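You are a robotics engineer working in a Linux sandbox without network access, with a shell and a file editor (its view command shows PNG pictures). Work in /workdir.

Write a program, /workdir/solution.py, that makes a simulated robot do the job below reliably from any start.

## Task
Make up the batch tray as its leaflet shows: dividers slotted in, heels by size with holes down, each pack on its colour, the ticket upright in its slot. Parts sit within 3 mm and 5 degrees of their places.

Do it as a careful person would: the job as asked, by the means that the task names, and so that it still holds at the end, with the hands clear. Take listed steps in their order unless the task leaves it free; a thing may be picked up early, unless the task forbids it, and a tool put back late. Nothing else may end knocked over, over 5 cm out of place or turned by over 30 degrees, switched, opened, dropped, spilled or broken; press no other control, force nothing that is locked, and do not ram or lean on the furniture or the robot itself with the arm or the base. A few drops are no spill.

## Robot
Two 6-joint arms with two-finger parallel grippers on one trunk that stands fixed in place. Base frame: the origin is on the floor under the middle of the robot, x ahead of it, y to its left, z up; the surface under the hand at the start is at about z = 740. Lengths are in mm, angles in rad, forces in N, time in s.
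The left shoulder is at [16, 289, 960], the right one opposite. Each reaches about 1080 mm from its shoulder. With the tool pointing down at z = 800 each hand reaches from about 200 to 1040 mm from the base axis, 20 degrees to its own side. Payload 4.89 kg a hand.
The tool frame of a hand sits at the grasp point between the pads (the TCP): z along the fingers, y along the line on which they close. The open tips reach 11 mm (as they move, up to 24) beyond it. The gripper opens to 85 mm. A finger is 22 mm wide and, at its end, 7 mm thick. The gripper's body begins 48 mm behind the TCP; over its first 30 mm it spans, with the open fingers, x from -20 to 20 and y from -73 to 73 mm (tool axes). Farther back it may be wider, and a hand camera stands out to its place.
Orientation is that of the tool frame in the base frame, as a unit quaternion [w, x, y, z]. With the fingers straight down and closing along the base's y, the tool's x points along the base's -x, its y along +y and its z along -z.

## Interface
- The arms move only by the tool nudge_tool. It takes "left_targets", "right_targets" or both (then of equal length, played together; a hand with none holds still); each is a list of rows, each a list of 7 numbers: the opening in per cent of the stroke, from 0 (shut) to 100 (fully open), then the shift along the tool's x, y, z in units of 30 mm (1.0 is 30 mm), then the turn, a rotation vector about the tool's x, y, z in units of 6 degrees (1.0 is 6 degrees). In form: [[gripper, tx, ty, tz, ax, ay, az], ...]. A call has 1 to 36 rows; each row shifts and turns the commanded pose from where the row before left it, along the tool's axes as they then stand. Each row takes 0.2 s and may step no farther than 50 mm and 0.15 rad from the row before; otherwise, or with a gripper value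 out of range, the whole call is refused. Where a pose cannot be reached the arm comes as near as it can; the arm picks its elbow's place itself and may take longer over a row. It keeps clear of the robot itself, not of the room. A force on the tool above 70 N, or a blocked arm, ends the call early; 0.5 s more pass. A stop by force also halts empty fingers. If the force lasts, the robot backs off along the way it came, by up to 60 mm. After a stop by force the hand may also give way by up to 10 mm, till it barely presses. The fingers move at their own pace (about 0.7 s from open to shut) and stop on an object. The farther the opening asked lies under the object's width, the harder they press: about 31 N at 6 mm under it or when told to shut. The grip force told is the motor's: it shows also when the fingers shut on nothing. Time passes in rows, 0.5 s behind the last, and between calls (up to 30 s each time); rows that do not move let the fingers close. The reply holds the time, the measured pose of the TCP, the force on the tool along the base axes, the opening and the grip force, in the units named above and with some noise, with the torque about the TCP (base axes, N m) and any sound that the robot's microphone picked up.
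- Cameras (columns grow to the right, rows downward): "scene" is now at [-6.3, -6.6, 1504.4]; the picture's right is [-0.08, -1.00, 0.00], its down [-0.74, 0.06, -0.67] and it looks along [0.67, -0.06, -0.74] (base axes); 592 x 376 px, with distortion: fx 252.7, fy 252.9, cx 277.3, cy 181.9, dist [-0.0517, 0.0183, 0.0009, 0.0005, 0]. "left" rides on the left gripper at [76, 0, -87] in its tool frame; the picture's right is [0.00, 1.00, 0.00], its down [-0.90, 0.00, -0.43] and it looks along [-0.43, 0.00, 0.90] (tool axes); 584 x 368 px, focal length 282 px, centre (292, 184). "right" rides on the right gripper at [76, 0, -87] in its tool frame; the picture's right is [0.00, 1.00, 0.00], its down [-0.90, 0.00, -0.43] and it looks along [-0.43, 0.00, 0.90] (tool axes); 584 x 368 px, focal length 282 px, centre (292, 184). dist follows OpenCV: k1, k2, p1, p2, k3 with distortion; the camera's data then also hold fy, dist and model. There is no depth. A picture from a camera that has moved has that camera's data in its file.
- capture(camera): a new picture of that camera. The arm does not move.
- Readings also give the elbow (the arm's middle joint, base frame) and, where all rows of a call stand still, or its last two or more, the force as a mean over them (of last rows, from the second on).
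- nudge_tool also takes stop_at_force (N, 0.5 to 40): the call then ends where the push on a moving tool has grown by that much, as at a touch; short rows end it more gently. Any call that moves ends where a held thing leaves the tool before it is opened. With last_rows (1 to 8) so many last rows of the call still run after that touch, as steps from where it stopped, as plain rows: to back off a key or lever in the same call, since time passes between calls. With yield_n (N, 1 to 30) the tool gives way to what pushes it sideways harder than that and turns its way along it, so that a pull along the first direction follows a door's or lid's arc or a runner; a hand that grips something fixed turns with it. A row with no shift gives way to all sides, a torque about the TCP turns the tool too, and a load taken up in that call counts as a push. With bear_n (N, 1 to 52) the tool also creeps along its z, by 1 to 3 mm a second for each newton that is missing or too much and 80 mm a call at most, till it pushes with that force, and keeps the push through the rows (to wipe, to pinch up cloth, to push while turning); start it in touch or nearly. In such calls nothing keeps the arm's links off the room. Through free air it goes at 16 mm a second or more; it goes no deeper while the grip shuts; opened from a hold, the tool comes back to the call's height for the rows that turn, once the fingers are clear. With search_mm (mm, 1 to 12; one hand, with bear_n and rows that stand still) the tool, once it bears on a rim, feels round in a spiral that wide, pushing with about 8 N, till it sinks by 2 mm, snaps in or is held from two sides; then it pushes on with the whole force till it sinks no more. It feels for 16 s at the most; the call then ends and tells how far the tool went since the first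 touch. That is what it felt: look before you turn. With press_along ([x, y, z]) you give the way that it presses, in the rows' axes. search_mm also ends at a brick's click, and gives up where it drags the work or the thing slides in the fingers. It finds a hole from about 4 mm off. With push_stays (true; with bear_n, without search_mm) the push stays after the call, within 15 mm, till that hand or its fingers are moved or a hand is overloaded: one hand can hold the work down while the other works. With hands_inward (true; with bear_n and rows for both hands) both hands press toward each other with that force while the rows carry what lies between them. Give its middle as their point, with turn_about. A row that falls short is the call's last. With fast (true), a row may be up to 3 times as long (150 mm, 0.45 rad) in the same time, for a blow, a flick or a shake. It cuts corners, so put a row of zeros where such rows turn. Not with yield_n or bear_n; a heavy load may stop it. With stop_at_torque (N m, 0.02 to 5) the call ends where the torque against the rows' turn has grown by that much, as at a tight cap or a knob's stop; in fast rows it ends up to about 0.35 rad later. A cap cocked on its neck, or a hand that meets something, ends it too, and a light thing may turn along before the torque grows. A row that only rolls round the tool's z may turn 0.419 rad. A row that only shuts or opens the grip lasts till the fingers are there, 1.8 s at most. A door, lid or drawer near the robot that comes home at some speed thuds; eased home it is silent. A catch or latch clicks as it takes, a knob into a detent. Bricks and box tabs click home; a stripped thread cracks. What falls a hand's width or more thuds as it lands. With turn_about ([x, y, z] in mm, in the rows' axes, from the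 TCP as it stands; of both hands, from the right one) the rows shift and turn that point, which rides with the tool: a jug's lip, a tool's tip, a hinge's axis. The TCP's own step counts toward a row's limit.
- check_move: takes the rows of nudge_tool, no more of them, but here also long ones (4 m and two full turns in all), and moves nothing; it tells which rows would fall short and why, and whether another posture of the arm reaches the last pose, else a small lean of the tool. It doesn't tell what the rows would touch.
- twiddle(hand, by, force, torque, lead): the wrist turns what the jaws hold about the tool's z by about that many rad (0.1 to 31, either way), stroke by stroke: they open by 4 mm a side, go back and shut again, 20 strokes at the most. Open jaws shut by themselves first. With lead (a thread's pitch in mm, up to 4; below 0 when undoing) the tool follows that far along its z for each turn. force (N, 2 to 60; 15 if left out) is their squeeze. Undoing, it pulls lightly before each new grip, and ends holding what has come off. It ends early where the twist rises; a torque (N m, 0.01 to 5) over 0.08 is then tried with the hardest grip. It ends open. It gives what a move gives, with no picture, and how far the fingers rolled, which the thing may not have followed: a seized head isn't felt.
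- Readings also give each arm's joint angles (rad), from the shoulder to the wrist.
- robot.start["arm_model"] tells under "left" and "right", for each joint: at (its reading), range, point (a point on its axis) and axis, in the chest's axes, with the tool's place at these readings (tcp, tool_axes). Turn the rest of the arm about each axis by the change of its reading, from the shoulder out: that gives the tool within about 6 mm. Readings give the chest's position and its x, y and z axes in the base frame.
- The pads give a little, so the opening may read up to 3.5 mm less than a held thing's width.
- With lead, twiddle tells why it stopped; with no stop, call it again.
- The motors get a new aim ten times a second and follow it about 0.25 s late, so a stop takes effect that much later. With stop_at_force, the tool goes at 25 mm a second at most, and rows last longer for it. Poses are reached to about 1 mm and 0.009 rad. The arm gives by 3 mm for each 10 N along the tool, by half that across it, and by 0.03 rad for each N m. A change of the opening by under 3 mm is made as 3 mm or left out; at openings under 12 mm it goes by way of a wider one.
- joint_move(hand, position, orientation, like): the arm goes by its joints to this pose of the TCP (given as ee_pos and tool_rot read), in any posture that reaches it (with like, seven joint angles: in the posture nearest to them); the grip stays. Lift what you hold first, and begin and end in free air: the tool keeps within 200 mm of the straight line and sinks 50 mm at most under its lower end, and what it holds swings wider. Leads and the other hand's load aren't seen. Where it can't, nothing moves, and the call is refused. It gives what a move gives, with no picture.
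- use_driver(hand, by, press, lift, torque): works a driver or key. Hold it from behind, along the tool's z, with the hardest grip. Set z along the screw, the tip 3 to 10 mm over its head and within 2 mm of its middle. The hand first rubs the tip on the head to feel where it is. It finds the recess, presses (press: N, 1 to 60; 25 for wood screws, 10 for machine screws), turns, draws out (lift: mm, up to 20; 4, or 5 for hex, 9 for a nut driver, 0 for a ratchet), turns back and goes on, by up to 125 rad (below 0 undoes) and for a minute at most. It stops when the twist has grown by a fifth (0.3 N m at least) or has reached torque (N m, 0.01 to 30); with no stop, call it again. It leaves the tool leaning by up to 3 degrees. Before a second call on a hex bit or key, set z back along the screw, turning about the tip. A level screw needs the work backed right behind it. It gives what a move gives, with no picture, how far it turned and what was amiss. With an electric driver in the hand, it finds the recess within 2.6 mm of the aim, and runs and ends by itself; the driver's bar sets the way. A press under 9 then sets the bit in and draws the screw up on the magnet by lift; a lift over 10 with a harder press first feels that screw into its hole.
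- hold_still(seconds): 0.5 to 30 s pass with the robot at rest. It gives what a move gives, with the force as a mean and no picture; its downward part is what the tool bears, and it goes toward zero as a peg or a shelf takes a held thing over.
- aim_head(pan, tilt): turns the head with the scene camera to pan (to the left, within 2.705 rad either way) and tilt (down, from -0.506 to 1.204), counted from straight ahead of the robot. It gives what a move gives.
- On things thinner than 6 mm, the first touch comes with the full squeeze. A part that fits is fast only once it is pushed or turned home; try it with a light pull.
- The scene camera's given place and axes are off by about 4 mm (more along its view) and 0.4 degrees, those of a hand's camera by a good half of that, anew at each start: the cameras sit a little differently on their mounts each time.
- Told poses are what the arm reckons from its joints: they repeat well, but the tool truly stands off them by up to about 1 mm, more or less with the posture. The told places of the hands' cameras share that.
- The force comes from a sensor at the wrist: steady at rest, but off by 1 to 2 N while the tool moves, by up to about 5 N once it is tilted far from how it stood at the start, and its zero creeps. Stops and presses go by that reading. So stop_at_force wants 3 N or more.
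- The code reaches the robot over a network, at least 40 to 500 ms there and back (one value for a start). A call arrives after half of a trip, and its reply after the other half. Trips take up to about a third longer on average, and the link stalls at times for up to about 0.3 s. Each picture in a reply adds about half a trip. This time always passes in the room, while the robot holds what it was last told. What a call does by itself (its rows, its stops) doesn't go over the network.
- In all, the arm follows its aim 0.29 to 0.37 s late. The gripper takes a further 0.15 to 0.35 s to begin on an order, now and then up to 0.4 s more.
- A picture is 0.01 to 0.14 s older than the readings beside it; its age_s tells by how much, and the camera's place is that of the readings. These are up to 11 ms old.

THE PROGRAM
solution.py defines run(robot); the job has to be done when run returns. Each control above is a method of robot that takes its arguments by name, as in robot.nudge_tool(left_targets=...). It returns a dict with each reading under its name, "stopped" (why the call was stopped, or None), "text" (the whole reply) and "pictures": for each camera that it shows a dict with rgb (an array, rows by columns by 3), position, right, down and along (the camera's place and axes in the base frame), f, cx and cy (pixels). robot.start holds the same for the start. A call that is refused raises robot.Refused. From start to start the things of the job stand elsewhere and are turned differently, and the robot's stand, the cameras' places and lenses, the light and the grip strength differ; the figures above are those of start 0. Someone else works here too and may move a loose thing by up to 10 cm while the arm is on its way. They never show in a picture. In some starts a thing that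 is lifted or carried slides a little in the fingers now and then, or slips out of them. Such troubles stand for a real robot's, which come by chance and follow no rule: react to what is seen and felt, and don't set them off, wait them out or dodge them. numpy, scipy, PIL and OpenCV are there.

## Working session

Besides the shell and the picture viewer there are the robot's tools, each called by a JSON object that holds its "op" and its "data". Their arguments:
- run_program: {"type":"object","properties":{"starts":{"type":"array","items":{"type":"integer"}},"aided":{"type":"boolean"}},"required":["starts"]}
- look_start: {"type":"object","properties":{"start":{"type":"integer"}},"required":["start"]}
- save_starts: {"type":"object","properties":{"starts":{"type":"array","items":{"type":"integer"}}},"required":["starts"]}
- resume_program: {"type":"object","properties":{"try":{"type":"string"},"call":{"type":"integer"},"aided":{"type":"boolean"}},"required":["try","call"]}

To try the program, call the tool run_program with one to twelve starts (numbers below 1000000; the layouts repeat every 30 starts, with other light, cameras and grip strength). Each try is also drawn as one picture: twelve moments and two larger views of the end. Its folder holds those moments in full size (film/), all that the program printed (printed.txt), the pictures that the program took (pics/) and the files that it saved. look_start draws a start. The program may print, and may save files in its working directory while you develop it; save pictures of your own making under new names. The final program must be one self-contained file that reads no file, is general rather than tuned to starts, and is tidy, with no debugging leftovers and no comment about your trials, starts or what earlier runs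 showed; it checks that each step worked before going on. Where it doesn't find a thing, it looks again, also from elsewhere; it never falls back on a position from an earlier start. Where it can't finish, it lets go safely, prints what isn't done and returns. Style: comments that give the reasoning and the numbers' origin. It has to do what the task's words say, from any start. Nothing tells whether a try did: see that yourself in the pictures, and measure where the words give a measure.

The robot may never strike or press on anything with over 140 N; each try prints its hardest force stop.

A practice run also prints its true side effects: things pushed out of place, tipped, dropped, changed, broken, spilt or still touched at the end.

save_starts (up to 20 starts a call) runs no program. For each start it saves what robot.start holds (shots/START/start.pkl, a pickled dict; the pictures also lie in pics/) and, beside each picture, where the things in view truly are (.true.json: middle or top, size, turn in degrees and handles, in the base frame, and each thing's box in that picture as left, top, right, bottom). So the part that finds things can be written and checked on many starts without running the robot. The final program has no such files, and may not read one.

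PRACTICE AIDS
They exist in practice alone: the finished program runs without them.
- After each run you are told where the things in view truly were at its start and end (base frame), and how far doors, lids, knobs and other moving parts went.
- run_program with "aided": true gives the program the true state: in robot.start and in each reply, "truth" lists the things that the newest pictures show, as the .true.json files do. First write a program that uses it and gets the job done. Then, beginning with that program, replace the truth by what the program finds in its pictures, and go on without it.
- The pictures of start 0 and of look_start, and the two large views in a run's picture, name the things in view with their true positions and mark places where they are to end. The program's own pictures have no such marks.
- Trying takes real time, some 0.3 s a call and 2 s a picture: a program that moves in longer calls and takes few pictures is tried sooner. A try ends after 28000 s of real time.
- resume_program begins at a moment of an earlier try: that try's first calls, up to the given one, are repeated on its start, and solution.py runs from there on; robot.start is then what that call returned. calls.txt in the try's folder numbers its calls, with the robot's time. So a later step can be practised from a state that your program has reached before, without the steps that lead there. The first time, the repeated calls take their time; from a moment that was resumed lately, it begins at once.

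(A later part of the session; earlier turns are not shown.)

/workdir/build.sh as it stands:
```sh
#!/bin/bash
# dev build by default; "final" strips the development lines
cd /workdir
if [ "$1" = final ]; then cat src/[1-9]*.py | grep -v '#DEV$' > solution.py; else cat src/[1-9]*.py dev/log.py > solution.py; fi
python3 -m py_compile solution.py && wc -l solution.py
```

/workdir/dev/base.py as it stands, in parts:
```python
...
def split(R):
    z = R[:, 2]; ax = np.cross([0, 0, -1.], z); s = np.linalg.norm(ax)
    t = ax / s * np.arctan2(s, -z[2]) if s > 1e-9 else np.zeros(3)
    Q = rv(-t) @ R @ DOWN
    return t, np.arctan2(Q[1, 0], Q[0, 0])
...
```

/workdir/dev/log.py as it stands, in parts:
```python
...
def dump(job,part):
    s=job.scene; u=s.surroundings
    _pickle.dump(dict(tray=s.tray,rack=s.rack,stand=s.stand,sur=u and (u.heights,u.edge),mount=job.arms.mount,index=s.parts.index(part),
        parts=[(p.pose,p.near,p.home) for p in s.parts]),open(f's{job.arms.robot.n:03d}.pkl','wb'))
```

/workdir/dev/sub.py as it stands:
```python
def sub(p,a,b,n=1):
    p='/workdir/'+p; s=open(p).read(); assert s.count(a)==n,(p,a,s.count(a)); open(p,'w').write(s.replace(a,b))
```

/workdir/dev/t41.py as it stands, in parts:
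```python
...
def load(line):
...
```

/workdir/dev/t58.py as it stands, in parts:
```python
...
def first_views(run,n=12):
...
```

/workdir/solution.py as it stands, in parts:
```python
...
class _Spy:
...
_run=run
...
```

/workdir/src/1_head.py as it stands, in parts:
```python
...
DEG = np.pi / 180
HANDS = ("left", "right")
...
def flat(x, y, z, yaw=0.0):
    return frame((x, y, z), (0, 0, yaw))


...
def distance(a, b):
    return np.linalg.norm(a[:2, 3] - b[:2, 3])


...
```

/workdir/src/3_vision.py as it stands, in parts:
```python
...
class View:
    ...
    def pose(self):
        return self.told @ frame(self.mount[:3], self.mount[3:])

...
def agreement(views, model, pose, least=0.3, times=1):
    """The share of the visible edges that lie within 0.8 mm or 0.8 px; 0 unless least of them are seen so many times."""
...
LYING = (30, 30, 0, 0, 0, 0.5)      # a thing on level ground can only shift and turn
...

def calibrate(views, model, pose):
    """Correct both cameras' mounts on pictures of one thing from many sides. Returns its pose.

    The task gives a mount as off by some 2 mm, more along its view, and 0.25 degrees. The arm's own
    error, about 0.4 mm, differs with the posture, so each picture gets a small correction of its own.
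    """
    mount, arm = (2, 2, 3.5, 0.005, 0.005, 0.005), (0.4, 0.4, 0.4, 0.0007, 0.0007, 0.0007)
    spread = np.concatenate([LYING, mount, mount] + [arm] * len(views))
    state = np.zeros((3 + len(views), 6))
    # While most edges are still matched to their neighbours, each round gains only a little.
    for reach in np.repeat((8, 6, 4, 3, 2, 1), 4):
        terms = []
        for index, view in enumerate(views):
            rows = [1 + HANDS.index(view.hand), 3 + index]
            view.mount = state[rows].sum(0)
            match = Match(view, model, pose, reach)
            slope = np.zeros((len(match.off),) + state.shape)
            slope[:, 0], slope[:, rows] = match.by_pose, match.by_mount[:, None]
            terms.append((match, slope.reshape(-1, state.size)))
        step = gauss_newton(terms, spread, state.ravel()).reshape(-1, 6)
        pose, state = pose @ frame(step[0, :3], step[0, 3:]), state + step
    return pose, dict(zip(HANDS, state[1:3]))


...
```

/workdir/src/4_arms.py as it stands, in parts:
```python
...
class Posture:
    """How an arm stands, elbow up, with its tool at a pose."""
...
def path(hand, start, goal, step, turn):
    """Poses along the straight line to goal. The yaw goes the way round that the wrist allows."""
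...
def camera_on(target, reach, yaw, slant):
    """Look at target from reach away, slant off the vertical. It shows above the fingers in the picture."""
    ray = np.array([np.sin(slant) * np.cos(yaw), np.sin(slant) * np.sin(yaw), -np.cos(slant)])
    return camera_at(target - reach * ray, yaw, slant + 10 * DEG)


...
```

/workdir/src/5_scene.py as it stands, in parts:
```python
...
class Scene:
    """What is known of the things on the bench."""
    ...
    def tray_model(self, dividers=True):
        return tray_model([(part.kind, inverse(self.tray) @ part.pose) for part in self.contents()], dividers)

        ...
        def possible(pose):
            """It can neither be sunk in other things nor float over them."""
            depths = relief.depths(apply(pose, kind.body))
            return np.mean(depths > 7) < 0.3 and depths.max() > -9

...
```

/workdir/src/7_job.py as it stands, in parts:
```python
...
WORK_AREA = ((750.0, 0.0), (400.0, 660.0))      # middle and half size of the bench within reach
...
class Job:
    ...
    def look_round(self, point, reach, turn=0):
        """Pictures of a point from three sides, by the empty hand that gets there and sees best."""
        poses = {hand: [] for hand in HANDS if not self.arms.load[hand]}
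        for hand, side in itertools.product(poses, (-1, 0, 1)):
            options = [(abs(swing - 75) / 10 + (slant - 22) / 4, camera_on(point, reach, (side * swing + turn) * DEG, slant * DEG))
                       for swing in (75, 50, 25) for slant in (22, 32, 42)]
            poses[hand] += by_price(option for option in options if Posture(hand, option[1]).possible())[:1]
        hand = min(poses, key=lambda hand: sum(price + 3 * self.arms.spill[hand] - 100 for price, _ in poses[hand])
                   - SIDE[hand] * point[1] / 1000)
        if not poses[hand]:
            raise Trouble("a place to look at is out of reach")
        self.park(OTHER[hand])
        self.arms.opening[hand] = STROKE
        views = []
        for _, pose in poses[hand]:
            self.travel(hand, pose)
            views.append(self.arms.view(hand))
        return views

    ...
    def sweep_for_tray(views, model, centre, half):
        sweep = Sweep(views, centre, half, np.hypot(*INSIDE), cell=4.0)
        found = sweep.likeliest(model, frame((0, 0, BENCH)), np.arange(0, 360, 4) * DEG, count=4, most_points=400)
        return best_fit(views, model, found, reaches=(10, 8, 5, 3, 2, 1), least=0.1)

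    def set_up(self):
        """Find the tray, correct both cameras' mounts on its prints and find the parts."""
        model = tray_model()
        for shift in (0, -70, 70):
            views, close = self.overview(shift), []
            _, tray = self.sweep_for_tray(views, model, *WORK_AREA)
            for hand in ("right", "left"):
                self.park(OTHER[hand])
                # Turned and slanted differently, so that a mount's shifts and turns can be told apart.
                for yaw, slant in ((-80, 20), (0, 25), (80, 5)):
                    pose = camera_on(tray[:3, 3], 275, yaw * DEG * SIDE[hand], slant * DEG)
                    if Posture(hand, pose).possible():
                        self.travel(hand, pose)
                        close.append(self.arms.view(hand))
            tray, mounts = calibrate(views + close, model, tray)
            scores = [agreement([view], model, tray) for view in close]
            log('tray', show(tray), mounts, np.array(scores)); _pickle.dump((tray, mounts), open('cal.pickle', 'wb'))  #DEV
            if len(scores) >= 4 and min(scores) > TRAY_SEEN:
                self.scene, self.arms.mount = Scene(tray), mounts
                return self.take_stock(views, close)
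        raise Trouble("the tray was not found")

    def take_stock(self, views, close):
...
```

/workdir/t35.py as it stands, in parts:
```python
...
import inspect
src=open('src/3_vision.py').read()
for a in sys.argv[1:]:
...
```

View /tmp/c.png

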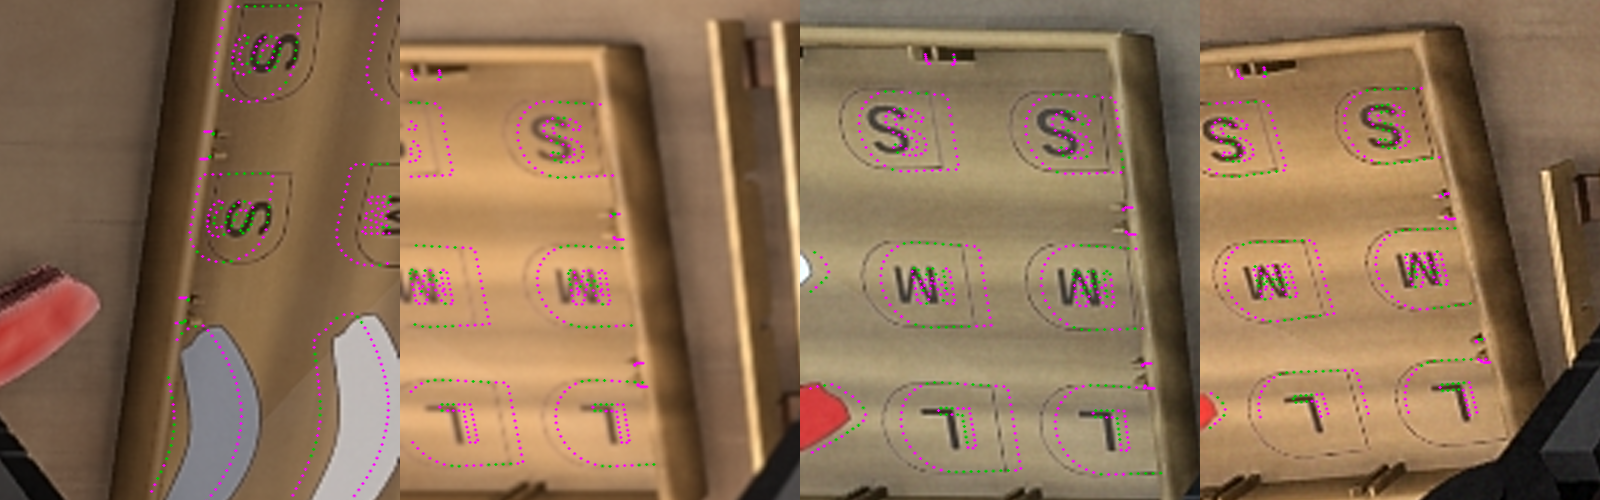

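```bash
cd /workdir && cat > /tmp/e7.py <<'E'
exec(open('dev/sub.py').read())
sub('src/3_vision.py','''def calibrate(views, model, pose):
    """Correct both cameras' mounts on pictures of one thing from many sides. Returns its pose.
''','''def calibrate(close, far, model, pose):
    """Correct both cameras' mounts on pictures of one thing from many sides. Returns its pose and the mounts.
''')
sub('src/3_vision.py','''    spread = np.concatenate([LYING, mount, mount] + [arm] * len(views))
    state = np.zeros((3 + len(views), 6))
    # While most edges are still matched to their neighbours, each round gains only a little.
    for reach in np.repeat((8, 6, 4, 3, 2, 1), 4):
''','''    spread = np.concatenate([LYING, mount, mount] + [arm] * len(close + far))
    state = np.zeros((3 + len(close + far), 6))
    # While most edges are still matched to their neighbours, each round gains only a little. On the
    # far pictures they would stay matched so, and these join in only when the mounts are about right.
    rounds = [(close, reach) for reach in np.repeat((8, 6, 4, 3, 2), 4)]
    rounds += [(close + far, reach) for reach in np.repeat((4, 3, 2, 1), 3)]
    for views, reach in rounds:
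''')
sub('src/7_job.py','calibrate(views + close, model, tray)','calibrate(close, views, model, tray)')
E
python3 /tmp/e7.py
cat > dev/t60.py <<'E'
exec(open('/workdir/dev/t58.py').read())
seen=set(); runs=[]
for run in sorted(glob.glob('/workdir/runs/0[345]*_start*'))[::-1]:
    st=run.split('start')[1]
    if st not in seen and len(glob.glob(run+'/pics/*.png'))>20 and os.path.exists(run+'/pics/000_left.png') and run.split('/')[-1]>'033': seen.add(st); runs.append(run)
out={}
for run in runs[int(sys.argv[1])::2]:
    st=run.split('start')[1]; V=first_views(run); model=tray_model()
    c=f'/tmp/t0_{st}.pkl'
    if not os.path.exists(c): pickle.dump(Job.sweep_for_tray(V[:6],model,*WORK_AREA)[1],open(c,'wb'))
    t0=pickle.load(open(c,'rb'))
    t,m=calibrate(V[6:],V[:6],model,t0); a=np.array([agreement([v],model,t,least=.05) for v in V])
    corr=max(np.abs((v.mount-m[v.hand])/(0.4, 0.4, 0.4, 0.0007, 0.0007, 0.0007)).max() for v in V)
    print(st,'%.2f %.2f %.1f %.1f'%(a[:6][a[:6]>0].min(),a[6:].min(),corr,distance(t,t0)),flush=True)
    pickle.dump((run,t,[v.mount for v in V]),open(f'/tmp/c2_{st}.pkl','wb'))
E
time (python3 dev/t60.py 0 & python3 dev/t60.py 1; wait) > /tmp/o60.txt; wc -l /tmp/o60.txt; echo far; sort -k2 -n /tmp/o60.txt | head -6; echo close; sort -k3 -n /tmp/o60.txt | head -4; echo corr; sort -k4 -n /tmp/o60.txt | tail -4; echo first guess; sort -k5 -n /tmp/o60.txt | tail -3
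```

```text
73 /tmp/o60.txt
far
1029 0.41 0.64 1.3 2.3
11 0.41 0.62 2.4 3.0
159 0.48 0.90 1.8 1.5
2019 0.51 0.94 1.5 4.6
2117 0.58 0.95 2.8 2.5
2057 0.62 0.93 1.9 3.7
close
11 0.41 0.62 2.4 3.0
1029 0.41 0.64 1.3 2.3
2008 0.68 0.81 1.4 1.4
151 0.73 0.86 1.6 3.9
corr
147 0.84 0.92 2.5 2.8
1022 0.80 0.93 2.6 2.2
165 0.85 0.94 2.8 5.6
2117 0.58 0.95 2.8 2.5
first guess
165 0.85 0.94 2.8 5.6
1021 0.78 0.91 2.0 6.3
1003 0.74 0.92 1.9 8.0
real	2m42.257s
user	5m18.996s
sys	0m0.458s
```

```bash
cd /workdir && cat > /tmp/e8.py <<'E'
exec(open('dev/sub.py').read())
sub('src/7_job.py','''            options = [(abs(swing - 75) / 10 + (slant - 22) / 4, camera_on(point, reach, (side * swing + turn) * DEG, slant * DEG))
                       for swing in (75, 50, 25) for slant in (22, 32, 42)]
''','''            # The bench's far corners can only be seen from farther off.
            options = [(abs(swing - 75) / 10 + (slant - 22) / 4 + farther / 10,
                        camera_on(point, reach + farther, (side * swing + turn) * DEG, slant * DEG))
                       for swing in (75, 50, 25) for slant, farther in ((22, 0), (32, 0), (42, 0), (48, 120))]
''')
E
python3 /tmp/e8.py
cat > dev/t61.py <<'E'
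exec(open('/workdir/dev/lib.py').read())
for reach in (276,372):
  for turn in (0,14):
    print(reach,turn)
    for x in (350,450,750,1050,1150,1200):
        print('  ',x,[max(sum(any(Posture(h,camera_on(np.array([x,y,760.]),reach+f,(side*sw+turn)*DEG,sl*DEG)).possible() for sw in (75,50,25) for sl,f in ((22, 0), (32, 0), (42, 0), (48, 120))) for side in (-1,0,1)) for h in HANDS) for y in (-660,-450,-200,0,200,450,660)],end='')
    print()
E
python3 dev/t61.py
cat > dev/t62.py <<'E'
exec(open('/workdir/dev/t58.py').read())
def truth(st):
    n=2010+(int(st)-2010)%30; out={}
    for k in (n,n+30,n+60):
      for f in glob.glob(f'/workdir/shots/{k}/pics/*.true.json'):
        d=json.load(open(f)); d=d if isinstance(d,list) else d['things']
        for t in d: out[t['name'],round(t['centre'][0]/8),round(t['centre'][1]/8)]=t
    return list(out.values())
for f in sorted(glob.glob('/tmp/c2_*.pkl'))[int(sys.argv[1])::2]:
    run,t,ms=pickle.load(open(f,'rb')); st=run.split('start')[1]; V=first_views(run); T=truth(st)
    for v,m in zip(V,ms): v.mount=m
    j=Job.__new__(Job); j.scene=s=Scene(t); j.undone=None; notes=[]; sc=[]
    def log(*a):
        if a[0]=='rack': sc.append(a[1])
    def err(p,xy): return min(np.linalg.norm(np.array(q['centre'][:2])-xy) for q in T if all(w in q['name'] for w in str(p.kind).split()))
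    def find(p):
        notes.append(f'{p.kind}:'+('none' if p.near is None else 'near' if err(p,p.near[:2])<12 else f'PHANTOM{p.near[:2].round()}')); p.pose=flat(0,0,0)
    j.find=find; j.take_stock(V[:6],V[6:])
    notes+=[f'WRONG {p.kind} {err(p,p.pose[:2,3]):.0f}' for p in s.parts if p.pose[2,3] and err(p,p.pose[:2,3])>5]
    if notes or sc[0]<.7: print(st,'rack %.2f'%sc[0],notes,flush=True)
E
time (python3 dev/t62.py 0 & python3 dev/t62.py 1; wait)
```

```text
276 0
   350 [3, 2, 3, 3, 3, 2, 3]   450 [3, 3, 3, 3, 3, 3, 3]   750 [3, 3, 3, 3, 3, 3, 3]   1050 [3, 3, 3, 2, 3, 3, 3]   1150 [3, 3, 3, 2, 3, 3, 3]   1200 [2, 3, 2, 0, 2, 3, 2]
276 14
   350 [3, 2, 3, 3, 3, 2, 3]   450 [3, 3, 3, 3, 3, 3, 3]   750 [3, 3, 3, 3, 3, 3, 3]   1050 [3, 3, 3, 3, 3, 3, 3]   1150 [2, 3, 3, 2, 2, 3, 3]   1200 [1, 2, 2, 0, 1, 2, 2]
372 0
   350 [3, 2, 3, 3, 3, 2, 3]   450 [3, 3, 3, 3, 3, 3, 3]   750 [3, 3, 3, 3, 3, 3, 3]   1050 [3, 3, 3, 3, 3, 3, 3]   1150 [3, 3, 3, 2, 3, 3, 3]   1200 [2, 3, 2, 2, 2, 3, 2]
372 14
   350 [3, 2, 3, 3, 3, 2, 3]   450 [3, 3, 3, 3, 3, 3, 3]   750 [3, 3, 3, 3, 3, 3, 3]   1050 [3, 3, 3, 3, 3, 3, 3]   1150 [2, 3, 3, 3, 2, 3, 3]   1200 [2, 2, 3, 2, 2, 3, 3]
1001 rack 0.88 ['small heel:near']
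1004 rack 0.93 ['medium heel:near']
1009 rack 0.87 ['ticket:near']
1010 rack 0.92 ['ticket:near']
1013 rack 0.92 ['ticket:near']
1017 rack 0.89 ['ticket:near']
1019 rack 0.92 ['ticket:near']
1018 rack 0.94 ['ticket:near']
1021 rack 0.88 ['medium heel:near']
1023 rack 0.92 ['grey pack:near']
1025 rack 0.90 ['ticket:near']
1024 rack 0.90 ['ticket:near']
1029 rack 0.76 ['white pack:near', 'ticket:near']
11 rack 0.59 []
141 rack 0.91 ['ticket:near']
143 rack 0.85 ['ticket:near']
148 rack 0.94 ['ticket:near']
149 rack 0.91 ['ticket:near']
152 rack 0.93 ['grey pack:near']
151 rack 0.84 ['medium heel:near']
154 rack 0.93 ['ticket:near']
153 rack 0.92 ['ticket:near']
160 rack 0.90 ['ticket:near']
159 rack 0.81 ['ticket:near']
161 rack 0.92 ['small heel:near']
2008 rack 0.86 ['ticket:near']
2057 rack 0.90 ['ticket:near']
2086 rack 0.87 ['ticket:near']
Still running in the background as job /tmp/bash_jobs.1000/3a7d2139e630 (pid 9267).
```

```bash
cd /workdir && tail -n 3 /tmp/bash_jobs.1000/3a7d2139e630/stdout; cat /tmp/bash_jobs.1000/3a7d2139e630/stderr; cat > /tmp/r57.txt <<'E'
2086 698 -7 -88, 611 25 -87, 608 108 -87, 616 -94 -87, 685 110 -89, 689 30 -88, 693 -90 -88, 763 115 -88, 767 32 -87, 772 -87 -89, 729 -6 -88, 687 70 2, 651 -9 -88, 691 -11 3, 826 -84 -87
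2057 669 81 2, 553 -8 2, 635 -5 2, 753 -3 1, 551 70 1, 633 73 4, 751 75 2, 630 151 2, 549 148 1, 750 154 1, 669 113 2, 592 72 -88, 671 35 2, 673 74 -88, 748 208 -178
2008 726 -102 -92, 643 -62 -93, 646 21 -92, 637 -181 -92, 724 16 -93, 721 -65 -93, 716 -185 -92, 799 -69 -92, 803 13 -92, 793 -186 -94, 758 -103 -92, 723 -24 -2, 681 -100 -92, 719 -106 -3, 847 -189 -92
2095 735 -92 -85, 647 -63 -85, 640 20 -85, 657 -181 -84, 718 26 -85, 724 -57 -86, 735 -175 -86, 795 33 -85, 803 -49 -86, 813 -167 -85, 766 -89 -85, 721 -15 5, 689 -96 -85, 728 -97 5, 866 -162 95
2084 639 46 -88, 553 80 -88, 551 164 -88, 555 -39 -89, 628 165 -88, 631 82 -88, 634 -37 -88, 706 168 -88, 708 87 -85, 712 -34 -89, 671 47 -88, 629 124 2, 593 45 -88, 632 42 2, 767 -32 -88
2019 755 41 -90, 671 77 -90, 672 161 -90, 669 -41 -90, 748 160 -92, 749 77 -93, 748 -41 -90, 827 79 -89, 826 161 -89, 825 -41 -91, 788 41 -90, 748 119 0, 709 41 -90, 748 37 0, 880 -40 -90
2013 632 55 -90, 547 91 -91, 547 173 -90, 547 -27 -90, 625 175 -90, 624 92 -90, 624 -28 -90, 703 92 -90, 703 175 -89, 704 -26 -89, 664 55 -90, 625 133 0, 586 55 -90, 625 51 0, 756 -27 -90
E
python3 dev/score.py /tmp/r57.txt | head -7 | cut -c1-100; for s in 2095 2013; do grep -v picture runs/057_start$s/log.txt | awk '/^ticket t=/{on=1} on' | grep -v 'stopped in row\|carry\|fine\|held' | cut -c1-130; done
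```

```text
2057 rack 0.90 ['ticket:near']
2086 rack 0.87 ['ticket:near']
2117 rack 0.84 ['white pack:near']

real	9m50.311s
user	18m48.033s
sys	0m12.094s
2086 | yaw+0.00: worst 2.5 mm (m) 1.0 deg | yaw+0.50: worst 1.8 mm (m) 1.5 deg [1.3 0.2 1.5 1.8 0.5 
2057 | yaw+0.00: worst 2.1 mm (grey) 2.0 deg | yaw-0.45: worst 1.3 mm (grey) 2.4 deg [1.  0.7 1.3 1.
2008 | yaw+0.00: worst 2.4 mm (l) 2.0 deg | yaw-0.50: worst 1.5 mm (white) 1.5 deg [0.7 0.5 0.9 1.2 
2095 | yaw+0.00: worst 1.5 mm (m) 1.0 deg | yaw+0.05: worst 1.5 mm (m) 1.1 deg [0.4 1.  0.6 0.5 1.5 
2084 | yaw+0.00: worst 2.3 mm (s) 3.0 deg | yaw-0.25: worst 2.0 mm (l) 3.2 deg [0.4 1.8 1.6 0.5 0.8 
2019 | yaw+0.00: worst 2.2 mm (s) 3.0 deg | yaw-0.10: worst 2.0 mm (s) 2.9 deg [1.5 2.  0.9 0.2 1.4 
2013 | yaw+0.00: worst 1.4 mm (white) 1.0 deg | yaw+0.10: worst 1.5 mm (white) 1.1 deg [0.9 0.9 0.2 
ticket t=634.2 at [922.6  -82.9  747.51  -0.    -0.   -96.11] off [-72.87  62.49  -4.49   0.     0.   -11.3 ]
  plan Plan right price 14.9 grasp 8.0 to [ 82. 132.  12. 180.]
  look 0.84 [ 0.   -1.59  0.33] 
  grip 1.6 of 2.0 opening 39 [0.3, 0.2, 0.1]
  tray 0.96 [-0.14 -0.47 -0.21]
  end in 0.5 [-0.9, 0.2, 0.4]
  at wall True 0.7 [-0.7, 1.6, 0.1]
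  level False [-0.2, -0.5, -0.4] [0.06, -0.03, -0.01]
  seated 0.5 [-0.2, 0.2, 1.3]
  look 0.99 [0.   1.44 0.32] 
  tray 0.95 [-0.11  0.17  0.08]
  DONE ticket [  -0.     -1.82 -179.67]
  tray 0.95 [-0.15 -0.83  0.13]
  look 0.88 [ 0.   -0.26  0.12] 
  look 0.97 [0.   0.05 0.02] 
  look 0.9 [0.   0.26 0.15] 
  look 0.97 [-0.    0.18  0.03] 
  look 0.99 [-0.03 -0.02 -0.04] 
  look 0.98 [-0.14 -0.21 -0.24] 
  look 0.98 [ 0.11 -0.06  0.33] 
  look 0.99 [-0.16  0.02  0.13] 
  look 0.99 [-0.29  0.03  0.12] 
  look 0.95 [-0.34  0.04 -0.45] 
  look 0.88 [-0.14  0.23  0.18] 
  look 0.96 [ 0.37 -0.02 -0.19] 
  look 0.96 [0.24 0.15 0.21] 
  look 0.85 [-0.19 -1.15 -0.16] 
FINAL [] [0.2 0.3 0.  0.5 0.4 0.6 0.7 1.5 0.8 1.  0.3 1.  0.8 0.4]
END 700.0
ticket t=770.1 at [812.97 141.57 747.98   0.     0.   -83.74] off [-167.81   56.54   -4.02    0.      0.      6.05]
  plan Plan left price 17.7 grasp 11.7 to [ 82. 132.  12.  -0.]
  look 1.0 [ 0.01 -0.34 -0.19] 
  grip 1.8 of 2.0 opening 30 [1.1, -0.2, -0.6]
  tray 0.95 [ 0.46  1.16 -0.19]
  end in 5.4 [0.2, -0.4, -1.2]
  at wall True 0.1 [-0.1, -0.6, -0.5]
  level True [0.4, -0.1, 2.3] [-0.16, 0.13, -0.13]
  seated 14.8 [1.8, -0.9, 1.1]
  seated -0.1 [0.6, -1.0, 0.7]
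  upright ticket 0.92 [813.42 140.96 747.92   0.     0.   -83.48]
  found 
ticket t=848.6 at [813.42 140.96 747.92   0.     0.   -83.48] off [-168.14   55.49   -4.08    0.      0.      6.49]
  plan Plan left price 19.0 grasp 12.9 to [ 82. 132.  12.   0.]
  look 1.0 [ 0.01 -0.39 -0.21] 
  grip 1.8 of 2.0 opening 30 [1.0, 0.0, 0.4]
  tray 0.85 [ 0.09  0.3  -0.07]
  end in 0.8 [0.8, -0.3, -0.2]
  at wall True 2.8 [1.3, -1.1, -0.5]
  level False [0.9, -0.8, -0.8] [0.05, 0.12, -0.08]
  seated 0.1 [0.8, -0.6, 0.4]
  look 0.8 [-0.01  0.6  -2.06] 
  tray 0.98 [-0.33 -0.46  0.12]
  DONE ticket [-0.    0.8  -2.16]
  tray 0.97 [-0.05 -0.84  0.09]
  look 0.88 [ 0.   -0.54  0.04] 
  look 0.96 [0.   0.03 0.02] 
  look 0.88 [-0.    0.11 -0.04] 
  look 0.97 [-0.    0.35  0.2 ] 
  look 0.99 [-0.4  -0.28 -0.38] 
  look 0.97 [-0.23 -0.21 -0.86] 
  look 0.93 [-0.59  0.13  0.07] 
  look 0.98 [-0.01 -0.21 -0.35] 
  look 0.99 [-0.43  0.06 -0.67] 
  look 0.9 [-0.09 -0.11  0.37] 
  look 0.87 [ 0.44  0.09 -0.24] 
  look 0.98 [ 0.39 -0.23 -0.1 ] 
  look 0.98 [0.2  0.11 0.22] 
  look 0.77 [ 0.24 -1.63  1.9 ] 
FINAL [] [0.  0.2 0.2 0.3 1.2 0.5 0.9 0.4 1.  0.9 1.2 1.5 0.4 1.6]
END 918.7
```

```bash
cd /workdir && ./build.sh && cat >> solution.py <<'E'
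class _Burn:
    def __init__(s,r):
        s.r=r; s.Refused=r.Refused; s.start=r.start; s.h=HANDS[int(r.start['pictures']['left']['rgb'].sum())%2]
        s.g=228/np.median(r.start['pictures'][s.h]['rgb']); s.burn(r.start); log('BURN',s.h,s.g)
    def burn(s,out):
        if s.h in out.get('pictures',{}):
            p=out['pictures'][s.h]; im=np.clip(cv2.GaussianBlur(p['rgb'].astype(np.float32),(0,0),.5)*s.g,0,255)
            p['rgb']=np.clip(im+np.random.normal(0,2,im.shape),0,255).astype(np.uint8)
        return out
    def __getattr__(s,name): return lambda **k: s.burn(getattr(s.r,name)(**k))
def run(robot): _run(_Spy(_Burn(robot)))
E
python3 -m py_compile solution.py
```

```text
2397 solution.py
```

{"op": "run_program", "data": {"starts": [2100,2101,2102,2104,2105,2106]}}

```text
start 2100: the program ran to its end; ended at 659 s after 316 calls; force stops 0; side effects: none; picture: runs/058_start2100/film.png
truly, at the start (base frame, mm): wooden batch tray middle [651.0, -49.0, 754.0], turned -91.0 degrees; small bare heel middle [510.0, -474.0, 748.0], turned -98.0 degrees; small bare heel middle [734.0, 363.0, 748.0], turned 123.0 degrees; banded pack of grey covers middle [558.0, -315.0, 751.0], turned -101.0 degrees; medium bare heel middle [517.0, 378.0, 749.0], turned 51.0 degrees; medium bare heel middle [597.0, -457.0, 749.0], turned 116.0 degrees; banded pack of white covers middle [850.0, -297.0, 751.0], turned -16.0 degrees; large bare heel middle [702.0, -458.0, 751.0], turned 8.0 degrees; large bare heel middle [601.0, 346.0, 751.0], turned 88.0 degrees; banded pack of red covers middle [707.0, -313.0, 751.0], turned -106.0 degrees; long divider middle [690.0, 260.0, 757.0], turned -12.0 degrees; short divider middle [678.0, 201.0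, 757.0], turned -12.0 degrees; long divider middle [684.0, 230.0, 757.0], turned -12.0 degrees; short divider middle [671.0, 172.0, 757.0], turned -12.0 degrees; yellow batch ticket middle [825.0, 22.0, 775.0], turned -95.0 degrees; divider rack middle [681.0, 216.0, 747.0], turned -102.0 degrees
truly, at the end (base frame, mm): wooden batch tray middle [649.0, -49.0, 754.0], turned -89.0 degrees; small bare heel middle [565.0, -12.0, 754.0], turned -90.0 degrees; small bare heel middle [564.0, 69.0, 754.0], turned -89.0 degrees; banded pack of grey covers middle [565.0, -132.0, 757.0], turned -90.0 degrees; medium bare heel middle [640.0, 70.0, 756.0], turned -88.0 degrees; medium bare heel middle [641.0, -12.0, 756.0], turned -89.0 degrees; banded pack of white covers middle [642.0, -132.0, 757.0], turned -89.0 degrees; large bare heel middle [719.0, -13.0, 757.0], turned -89.0 degrees; large bare heel middle [719.0, 70.0, 757.0], turned -89.0 degrees; banded pack of red covers middle [720.0, -130.0, 757.0], turned -91.0 degrees; long divider middle [681.0, -49.0, 757.0], turned -89.0 degrees; short divider middle [641.0, 29.0, 757.0], turned 1.0 degrees; long divider middle [603.0, -49.0, 757.0], turned -89.0 degrees; short divider middle [642.0, -53.0, 757.0], turned 1.0 degrees; yellow batch ticket middle [774.0, -130.0, 780.0], turned -90.0 degrees; address label middle [703.0, 485.0, 815.0], turned -90.0 degrees
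Trying again, as the fingers did not get hold of the small heel.
The tray is made up, and every part was seen in its place.

start 2101: the program ran to its end; ended at 689 s after 322 calls; force stops 0; side effects: none; picture: runs/058_start2101/film.png
truly, at the start (base frame, mm): wooden batch tray middle [707.0, -110.0, 754.0], turned -90.0 degrees; small bare heel middle [622.0, -439.0, 748.0], turned 100.0 degrees; small bare heel middle [901.0, 251.0, 748.0], turned 88.0 degrees; banded pack of grey covers middle [532.0, -361.0, 751.0], turned 65.0 degrees; medium bare heel middle [697.0, 421.0, 749.0], turned -81.0 degrees; medium bare heel middle [626.0, -524.0, 749.0], turned 30.0 degrees; banded pack of white covers middle [850.0, -395.0, 751.0], turned 134.0 degrees; large bare heel middle [812.0, -551.0, 751.0], turned 165.0 degrees; large bare heel middle [725.0, 297.0, 751.0], turned -90.0 degrees; banded pack of red covers middle [708.0, -384.0, 751.0], turned -82.0 degrees; long divider middle [681.0, 197.0, 757.0], turned -1.0 degrees; short divider middle [680.0, 137.0, 757.0], turned -1.0 degrees; long divider middle [680.0, 167.0, 757.0], turned -1.0 degrees; short divider middle [679.0, 107.0, 757.0], turned -1.0 degrees; yellow batch ticket middle [894.0, 49.0, 775.0], turned -84.0 degrees; divider rack middle [680.0, 152.0, 747.0], turned -91.0 degrees
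truly, at the end (base frame, mm): wooden batch tray middle [706.0, -108.0, 754.0], turned -90.0 degrees; small bare heel middle [621.0, -72.0, 754.0], turned -88.0 degrees; small bare heel middle [620.0, 9.0, 754.0], turned -89.0 degrees; banded pack of grey covers middle [621.0, -190.0, 757.0], turned -88.0 degrees; medium bare heel middle [698.0, -71.0, 756.0], turned -90.0 degrees; medium bare heel middle [697.0, 10.0, 756.0], turned -92.0 degrees; banded pack of white covers middle [699.0, -190.0, 757.0], turned -89.0 degrees; large bare heel middle [777.0, -71.0, 757.0], turned -90.0 degrees; large bare heel middle [777.0, 11.0, 757.0], turned -89.0 degrees; banded pack of red covers middle [776.0, -189.0, 757.0], turned -90.0 degrees; long divider middle [737.0, -107.0, 757.0], turned -90.0 degrees; short divider middle [698.0, -30.0, 757.0], turned 0.0 degrees; long divider middle [660.0, -108.0, 757.0], turned -90.0 degrees; short divider middle [699.0, -111.0, 757.0], turned 0.0 degrees; yellow batch ticket middle [831.0, -189.0, 779.0], turned -89.0 degrees; address label middle [753.0, 435.0, 815.0], turned -90.0 degrees
The tray is made up, and every part was seen in its place.

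start 2102: the program ran to its end; ended at 698 s after 345 calls; force stops 0; side effects: none; picture: runs/058_start2102/film.png
truly, at the start (base frame, mm): wooden batch tray middle [580.0, -2.0, 754.0], turned -94.0 degrees; small bare heel middle [637.0, -486.0, 748.0], turned 179.0 degrees; small bare heel middle [783.0, 368.0, 748.0], turned 154.0 degrees; banded pack of grey covers middle [508.0, -286.0, 751.0], turned -63.0 degrees; medium bare heel middle [454.0, 352.0, 749.0], turned 101.0 degrees; medium bare heel middle [628.0, -416.0, 749.0], turned -2.0 degrees; banded pack of white covers middle [785.0, -285.0, 751.0], turned -70.0 degrees; large bare heel middle [743.0, -417.0, 751.0], turned 40.0 degrees; large bare heel middle [549.0, 380.0, 751.0], turned -78.0 degrees; banded pack of red covers middle [625.0, -297.0, 751.0], turned -84.0 degrees; long divider middle [618.0, 300.0, 757.0], turned -2.0 degrees; short divider middle [617.0, 240.0, 757.0], turned -2.0 degrees; long divider middle [617.0, 270.0, 757.0], turned -2.0 degrees; short divider middle [616.0, 210.0, 757.0], turned -2.0 degrees; yellow batch ticket middle [766.0, 61.0, 775.0], turned -77.0 degrees; divider rack middle [617.0, 255.0, 747.0], turned -92.0 degrees
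truly, at the end (base frame, mm): wooden batch tray middle [579.0, 1.0, 754.0], turned -93.0 degrees; small bare heel middle [496.0, 43.0, 754.0], turned -93.0 degrees; small bare heel middle [502.0, 124.0, 754.0], turned -93.0 degrees; banded pack of grey covers middle [488.0, -76.0, 757.0], turned -93.0 degrees; medium bare heel middle [579.0, 118.0, 756.0], turned -93.0 degrees; medium bare heel middle [574.0, 37.0, 756.0], turned -94.0 degrees; banded pack of white covers middle [568.0, -82.0, 757.0], turned -94.0 degrees; large bare heel middle [652.0, 32.0, 757.0], turned -93.0 degrees; large bare heel middle [657.0, 115.0, 757.0], turned -93.0 degrees; banded pack of red covers middle [645.0, -84.0, 757.0], turned -94.0 degrees; long divider middle [611.0, -1.0, 757.0], turned -93.0 degrees; short divider middle [576.0, 79.0, 757.0], turned -3.0 degrees; long divider middle [533.0, 3.0, 757.0], turned -93.0 degrees; short divider middle [572.0, -4.0, 757.0], turned -3.0 degrees; yellow batch ticket middle [699.0, -88.0, 779.0], turned -93.0 degrees; address label middle [653.0, 535.0, 815.0], turned -90.0 degrees
The short divider did not go in.
The tray is made up, and every part was seen in its place.

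start 2104: the program ran to its end; ended at 658 s after 309 calls; force stops 0; side effects: none; picture: runs/058_start2104/film.png
truly, at the start (base frame, mm): wooden batch tray middle [657.0, -60.0, 754.0], turned -90.0 degrees; small bare heel middle [555.0, -516.0, 748.0], turned -100.0 degrees; small bare heel middle [849.0, 308.0, 748.0], turned -7.0 degrees; banded pack of grey covers middle [517.0, -400.0, 751.0], turned 105.0 degrees; medium bare heel middle [525.0, 355.0, 749.0], turned 112.0 degrees; medium bare heel middle [633.0, -514.0, 749.0], turned 130.0 degrees; banded pack of white covers middle [806.0, -289.0, 751.0], turned 15.0 degrees; large bare heel middle [743.0, -409.0, 751.0], turned 91.0 degrees; large bare heel middle [657.0, 343.0, 751.0], turned -134.0 degrees; banded pack of red covers middle [643.0, -321.0, 751.0], turned -65.0 degrees; long divider middle [683.0, 256.0, 757.0], turned 3.0 degrees; short divider middle [686.0, 196.0, 757.0], turned 3.0 degrees; long divider middle [685.0, 226.0, 757.0], turned 3.0 degrees; short divider middle [688.0, 166.0, 757.0], turned 3.0 degrees; yellow batch ticket middle [844.0, -52.0, 775.0], turned -59.0 degrees; divider rack middle [686.0, 211.0, 747.0], turned -87.0 degrees
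truly, at the end (base frame, mm): wooden batch tray middle [656.0, -59.0, 754.0], turned -90.0 degrees; small bare heel middle [571.0, 60.0, 754.0], turned -90.0 degrees; small bare heel middle [571.0, -22.0, 754.0], turned -90.0 degrees; banded pack of grey covers middle [570.0, -141.0, 757.0], turned -90.0 degrees; medium bare heel middle [649.0, 60.0, 756.0], turned -90.0 degrees; medium bare heel middle [650.0, -22.0, 756.0], turned -90.0 degrees; banded pack of white covers middle [648.0, -142.0, 757.0], turned -90.0 degrees; large bare heel middle [726.0, -23.0, 757.0], turned -90.0 degrees; large bare heel middle [727.0, 59.0, 757.0], turned -91.0 degrees; banded pack of red covers middle [727.0, -141.0, 757.0], turned -91.0 degrees; long divider middle [687.0, -59.0, 757.0], turned -90.0 degrees; short divider middle [649.0, 19.0, 757.0], turned 0.0 degrees; long divider middle [610.0, -59.0, 757.0], turned -90.0 degrees; short divider middle [649.0, -63.0, 757.0], turned 0.0 degrees; yellow batch ticket middle [781.0, -141.0, 779.0], turned 90.0 degrees; address label middle [703.0, 485.0, 815.0], turned -90.0 degrees
The tray is made up, and every part was seen in its place.

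start 2105: the program ran to its end; ended at 697 s after 290 calls; force stops 0; side effects: none; picture: runs/058_start2105/film.png
truly, at the start (base frame, mm): wooden batch tray middle [648.0, 52.0, 754.0], turned -89.0 degrees; small bare heel middle [544.0, -431.0, 748.0], turned 3.0 degrees; small bare heel middle [835.0, 435.0, 748.0], turned 142.0 degrees; banded pack of grey covers middle [642.0, -288.0, 751.0], turned -84.0 degrees; medium bare heel middle [519.0, 447.0, 749.0], turned 50.0 degrees; medium bare heel middle [640.0, -406.0, 749.0], turned 42.0 degrees; banded pack of white covers middle [771.0, -182.0, 751.0], turned 169.0 degrees; large bare heel middle [757.0, -351.0, 751.0], turned -59.0 degrees; large bare heel middle [659.0, 437.0, 751.0], turned -134.0 degrees; banded pack of red covers middle [877.0, -355.0, 751.0], turned -82.0 degrees; long divider middle [678.0, 350.0, 757.0], turned 5.0 degrees; short divider middle [684.0, 290.0, 757.0], turned 5.0 degrees; long divider middle [681.0, 320.0, 757.0], turned 5.0 degrees; short divider middle [687.0, 260.0, 757.0], turned 5.0 degrees; yellow batch ticket middle [846.0, 163.0, 775.0], turned -94.0 degrees; feed plate middle [610.0, -510.0, 761.0], turned 0.0 degrees
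truly, at the end (base frame, mm): wooden batch tray middle [649.0, 53.0, 754.0], turned -89.0 degrees; small bare heel middle [563.0, 87.0, 754.0], turned -89.0 degrees; small bare heel middle [560.0, 170.0, 754.0], turned -88.0 degrees; banded pack of grey covers middle [564.0, -31.0, 757.0], turned -88.0 degrees; medium bare heel middle [639.0, 171.0, 756.0], turned -89.0 degrees; medium bare heel middle [641.0, 89.0, 756.0], turned -88.0 degrees; banded pack of white covers middle [643.0, -29.0, 757.0], turned -90.0 degrees; large bare heel middle [718.0, 91.0, 757.0], turned -91.0 degrees; large bare heel middle [717.0, 175.0, 757.0], turned -87.0 degrees; banded pack of red covers middle [721.0, -28.0, 757.0], turned -90.0 degrees; long divider middle [680.0, 54.0, 757.0], turned -89.0 degrees; short divider middle [640.0, 130.0, 757.0], turned 2.0 degrees; long divider middle [603.0, 52.0, 757.0], turned -89.0 degrees; short divider middle [641.0, 49.0, 757.0], turned 1.0 degrees; yellow batch ticket middle [776.0, -26.0, 779.0], turned -88.0 degrees; star nut middle [513.0, -650.0, 749.0], turned -90.0 degrees
Trying again, as the fingers did not get hold of the red pack.
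The tray is made up, and every part was seen in its place.

start 2106: the program ran to its end; ended at 720 s after 313 calls; force stops 0; side effects: none; picture: runs/058_start2106/film.png
truly, at the start (base frame, mm): wooden batch tray middle [782.0, -2.0, 754.0], turned -86.0 degrees; small bare heel middle [654.0, -310.0, 748.0], turned -157.0 degrees; small bare heel middle [914.0, 420.0, 748.0], turned 156.0 degrees; banded pack of grey covers middle [729.0, -289.0, 751.0], turned 95.0 degrees; medium bare heel middle [701.0, 416.0, 749.0], turned 91.0 degrees; medium bare heel middle [684.0, -437.0, 749.0], turned 26.0 degrees; banded pack of white covers middle [956.0, -289.0, 751.0], turned 145.0 degrees; large bare heel middle [971.0, -418.0, 751.0], turned -55.0 degrees; large bare heel middle [814.0, 406.0, 751.0], turned -66.0 degrees; banded pack of red covers middle [830.0, -285.0, 751.0], turned -77.0 degrees; long divider middle [828.0, 306.0, 757.0], turned -1.0 degrees; short divider middle [827.0, 246.0, 757.0], turned -1.0 degrees; long divider middle [828.0, 276.0, 757.0], turned -1.0 degrees; short divider middle [826.0, 216.0, 757.0], turned -1.0 degrees; yellow batch ticket middle [975.0, 52.0, 775.0], turned -110.0 degrees; divider rack middle [827.0, 261.0, 747.0], turned -91.0 degrees
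truly, at the end (base frame, mm): wooden batch tray middle [781.0, 0.0, 754.0], turned -86.0 degrees; small bare heel middle [693.0, 30.0, 754.0], turned -85.0 degrees; small bare heel middle [687.0, 112.0, 754.0], turned -86.0 degrees; banded pack of grey covers middle [701.0, -88.0, 757.0], turned -86.0 degrees; medium bare heel middle [766.0, 118.0, 756.0], turned -86.0 degrees; medium bare heel middle [769.0, 35.0, 755.0], turned -88.0 degrees; banded pack of white covers middle [780.0, -83.0, 757.0], turned -86.0 degrees; large bare heel middle [849.0, 41.0, 757.0], turned -85.0 degrees; large bare heel middle [843.0, 124.0, 757.0], turned -87.0 degrees; banded pack of red covers middle [857.0, -77.0, 757.0], turned -85.0 degrees; long divider middle [812.0, 2.0, 757.0], turned -86.0 degrees; short divider middle [768.0, 77.0, 757.0], turned 4.0 degrees; long divider middle [734.0, -4.0, 757.0], turned -86.0 degrees; short divider middle [774.0, -5.0, 757.0], turned 4.0 degrees; yellow batch ticket middle [912.0, -73.0, 779.0], turned -86.0 degrees; star nut middle [663.0, -700.0, 749.0], turned -90.0 degrees
Trying again, as the fingers did not get hold of the medium heel.
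The tray is made up, and every part was seen in its place.
```

```bash
cd /workdir && ./build.sh final && grep -nE '#DEV|log\(|pickle|open\(|dump\(|truth|_Burn' solution.py; python3 /tmp/unused.py; wc solution.py; cp solution.py dev/solution_059.py
```

```text
2323 solution.py
994:        red, green, blue = np.moveaxis(np.log(cv2.GaussianBlur(view.image, (0, 0), 0.8) + 8), 2, 0)
unused ['_', '__str__', 'run']
unused local __init__ ring
unused local face_models thickness
unused local fit reach
unused local layer field
unused local yellow_cards turned
unused local yellow_cards spot
unused local lettering pose
unused local way_through step
unused local way_through turn
unused local play first
unused local __init__ known
unused local cleared height
unused local known without
unused local sighting turns
unused local rolled rolls
unused local presses lowest
unused local lambda grasp
unused local righting leaning
unused local goals_for grasp
unused local relay goals
unused local holds tool
unused local scoops goals
unused local scoops price
unused local overview shift
unused local overview x
unused local overview y
unused local overview yaw
unused local overview pitch
unused local look_round reach
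unused local look_round turn
unused local look_round side
unused local carry relief
unused local steps share
longest line 137
  2323  16347 125822 solution.py
```

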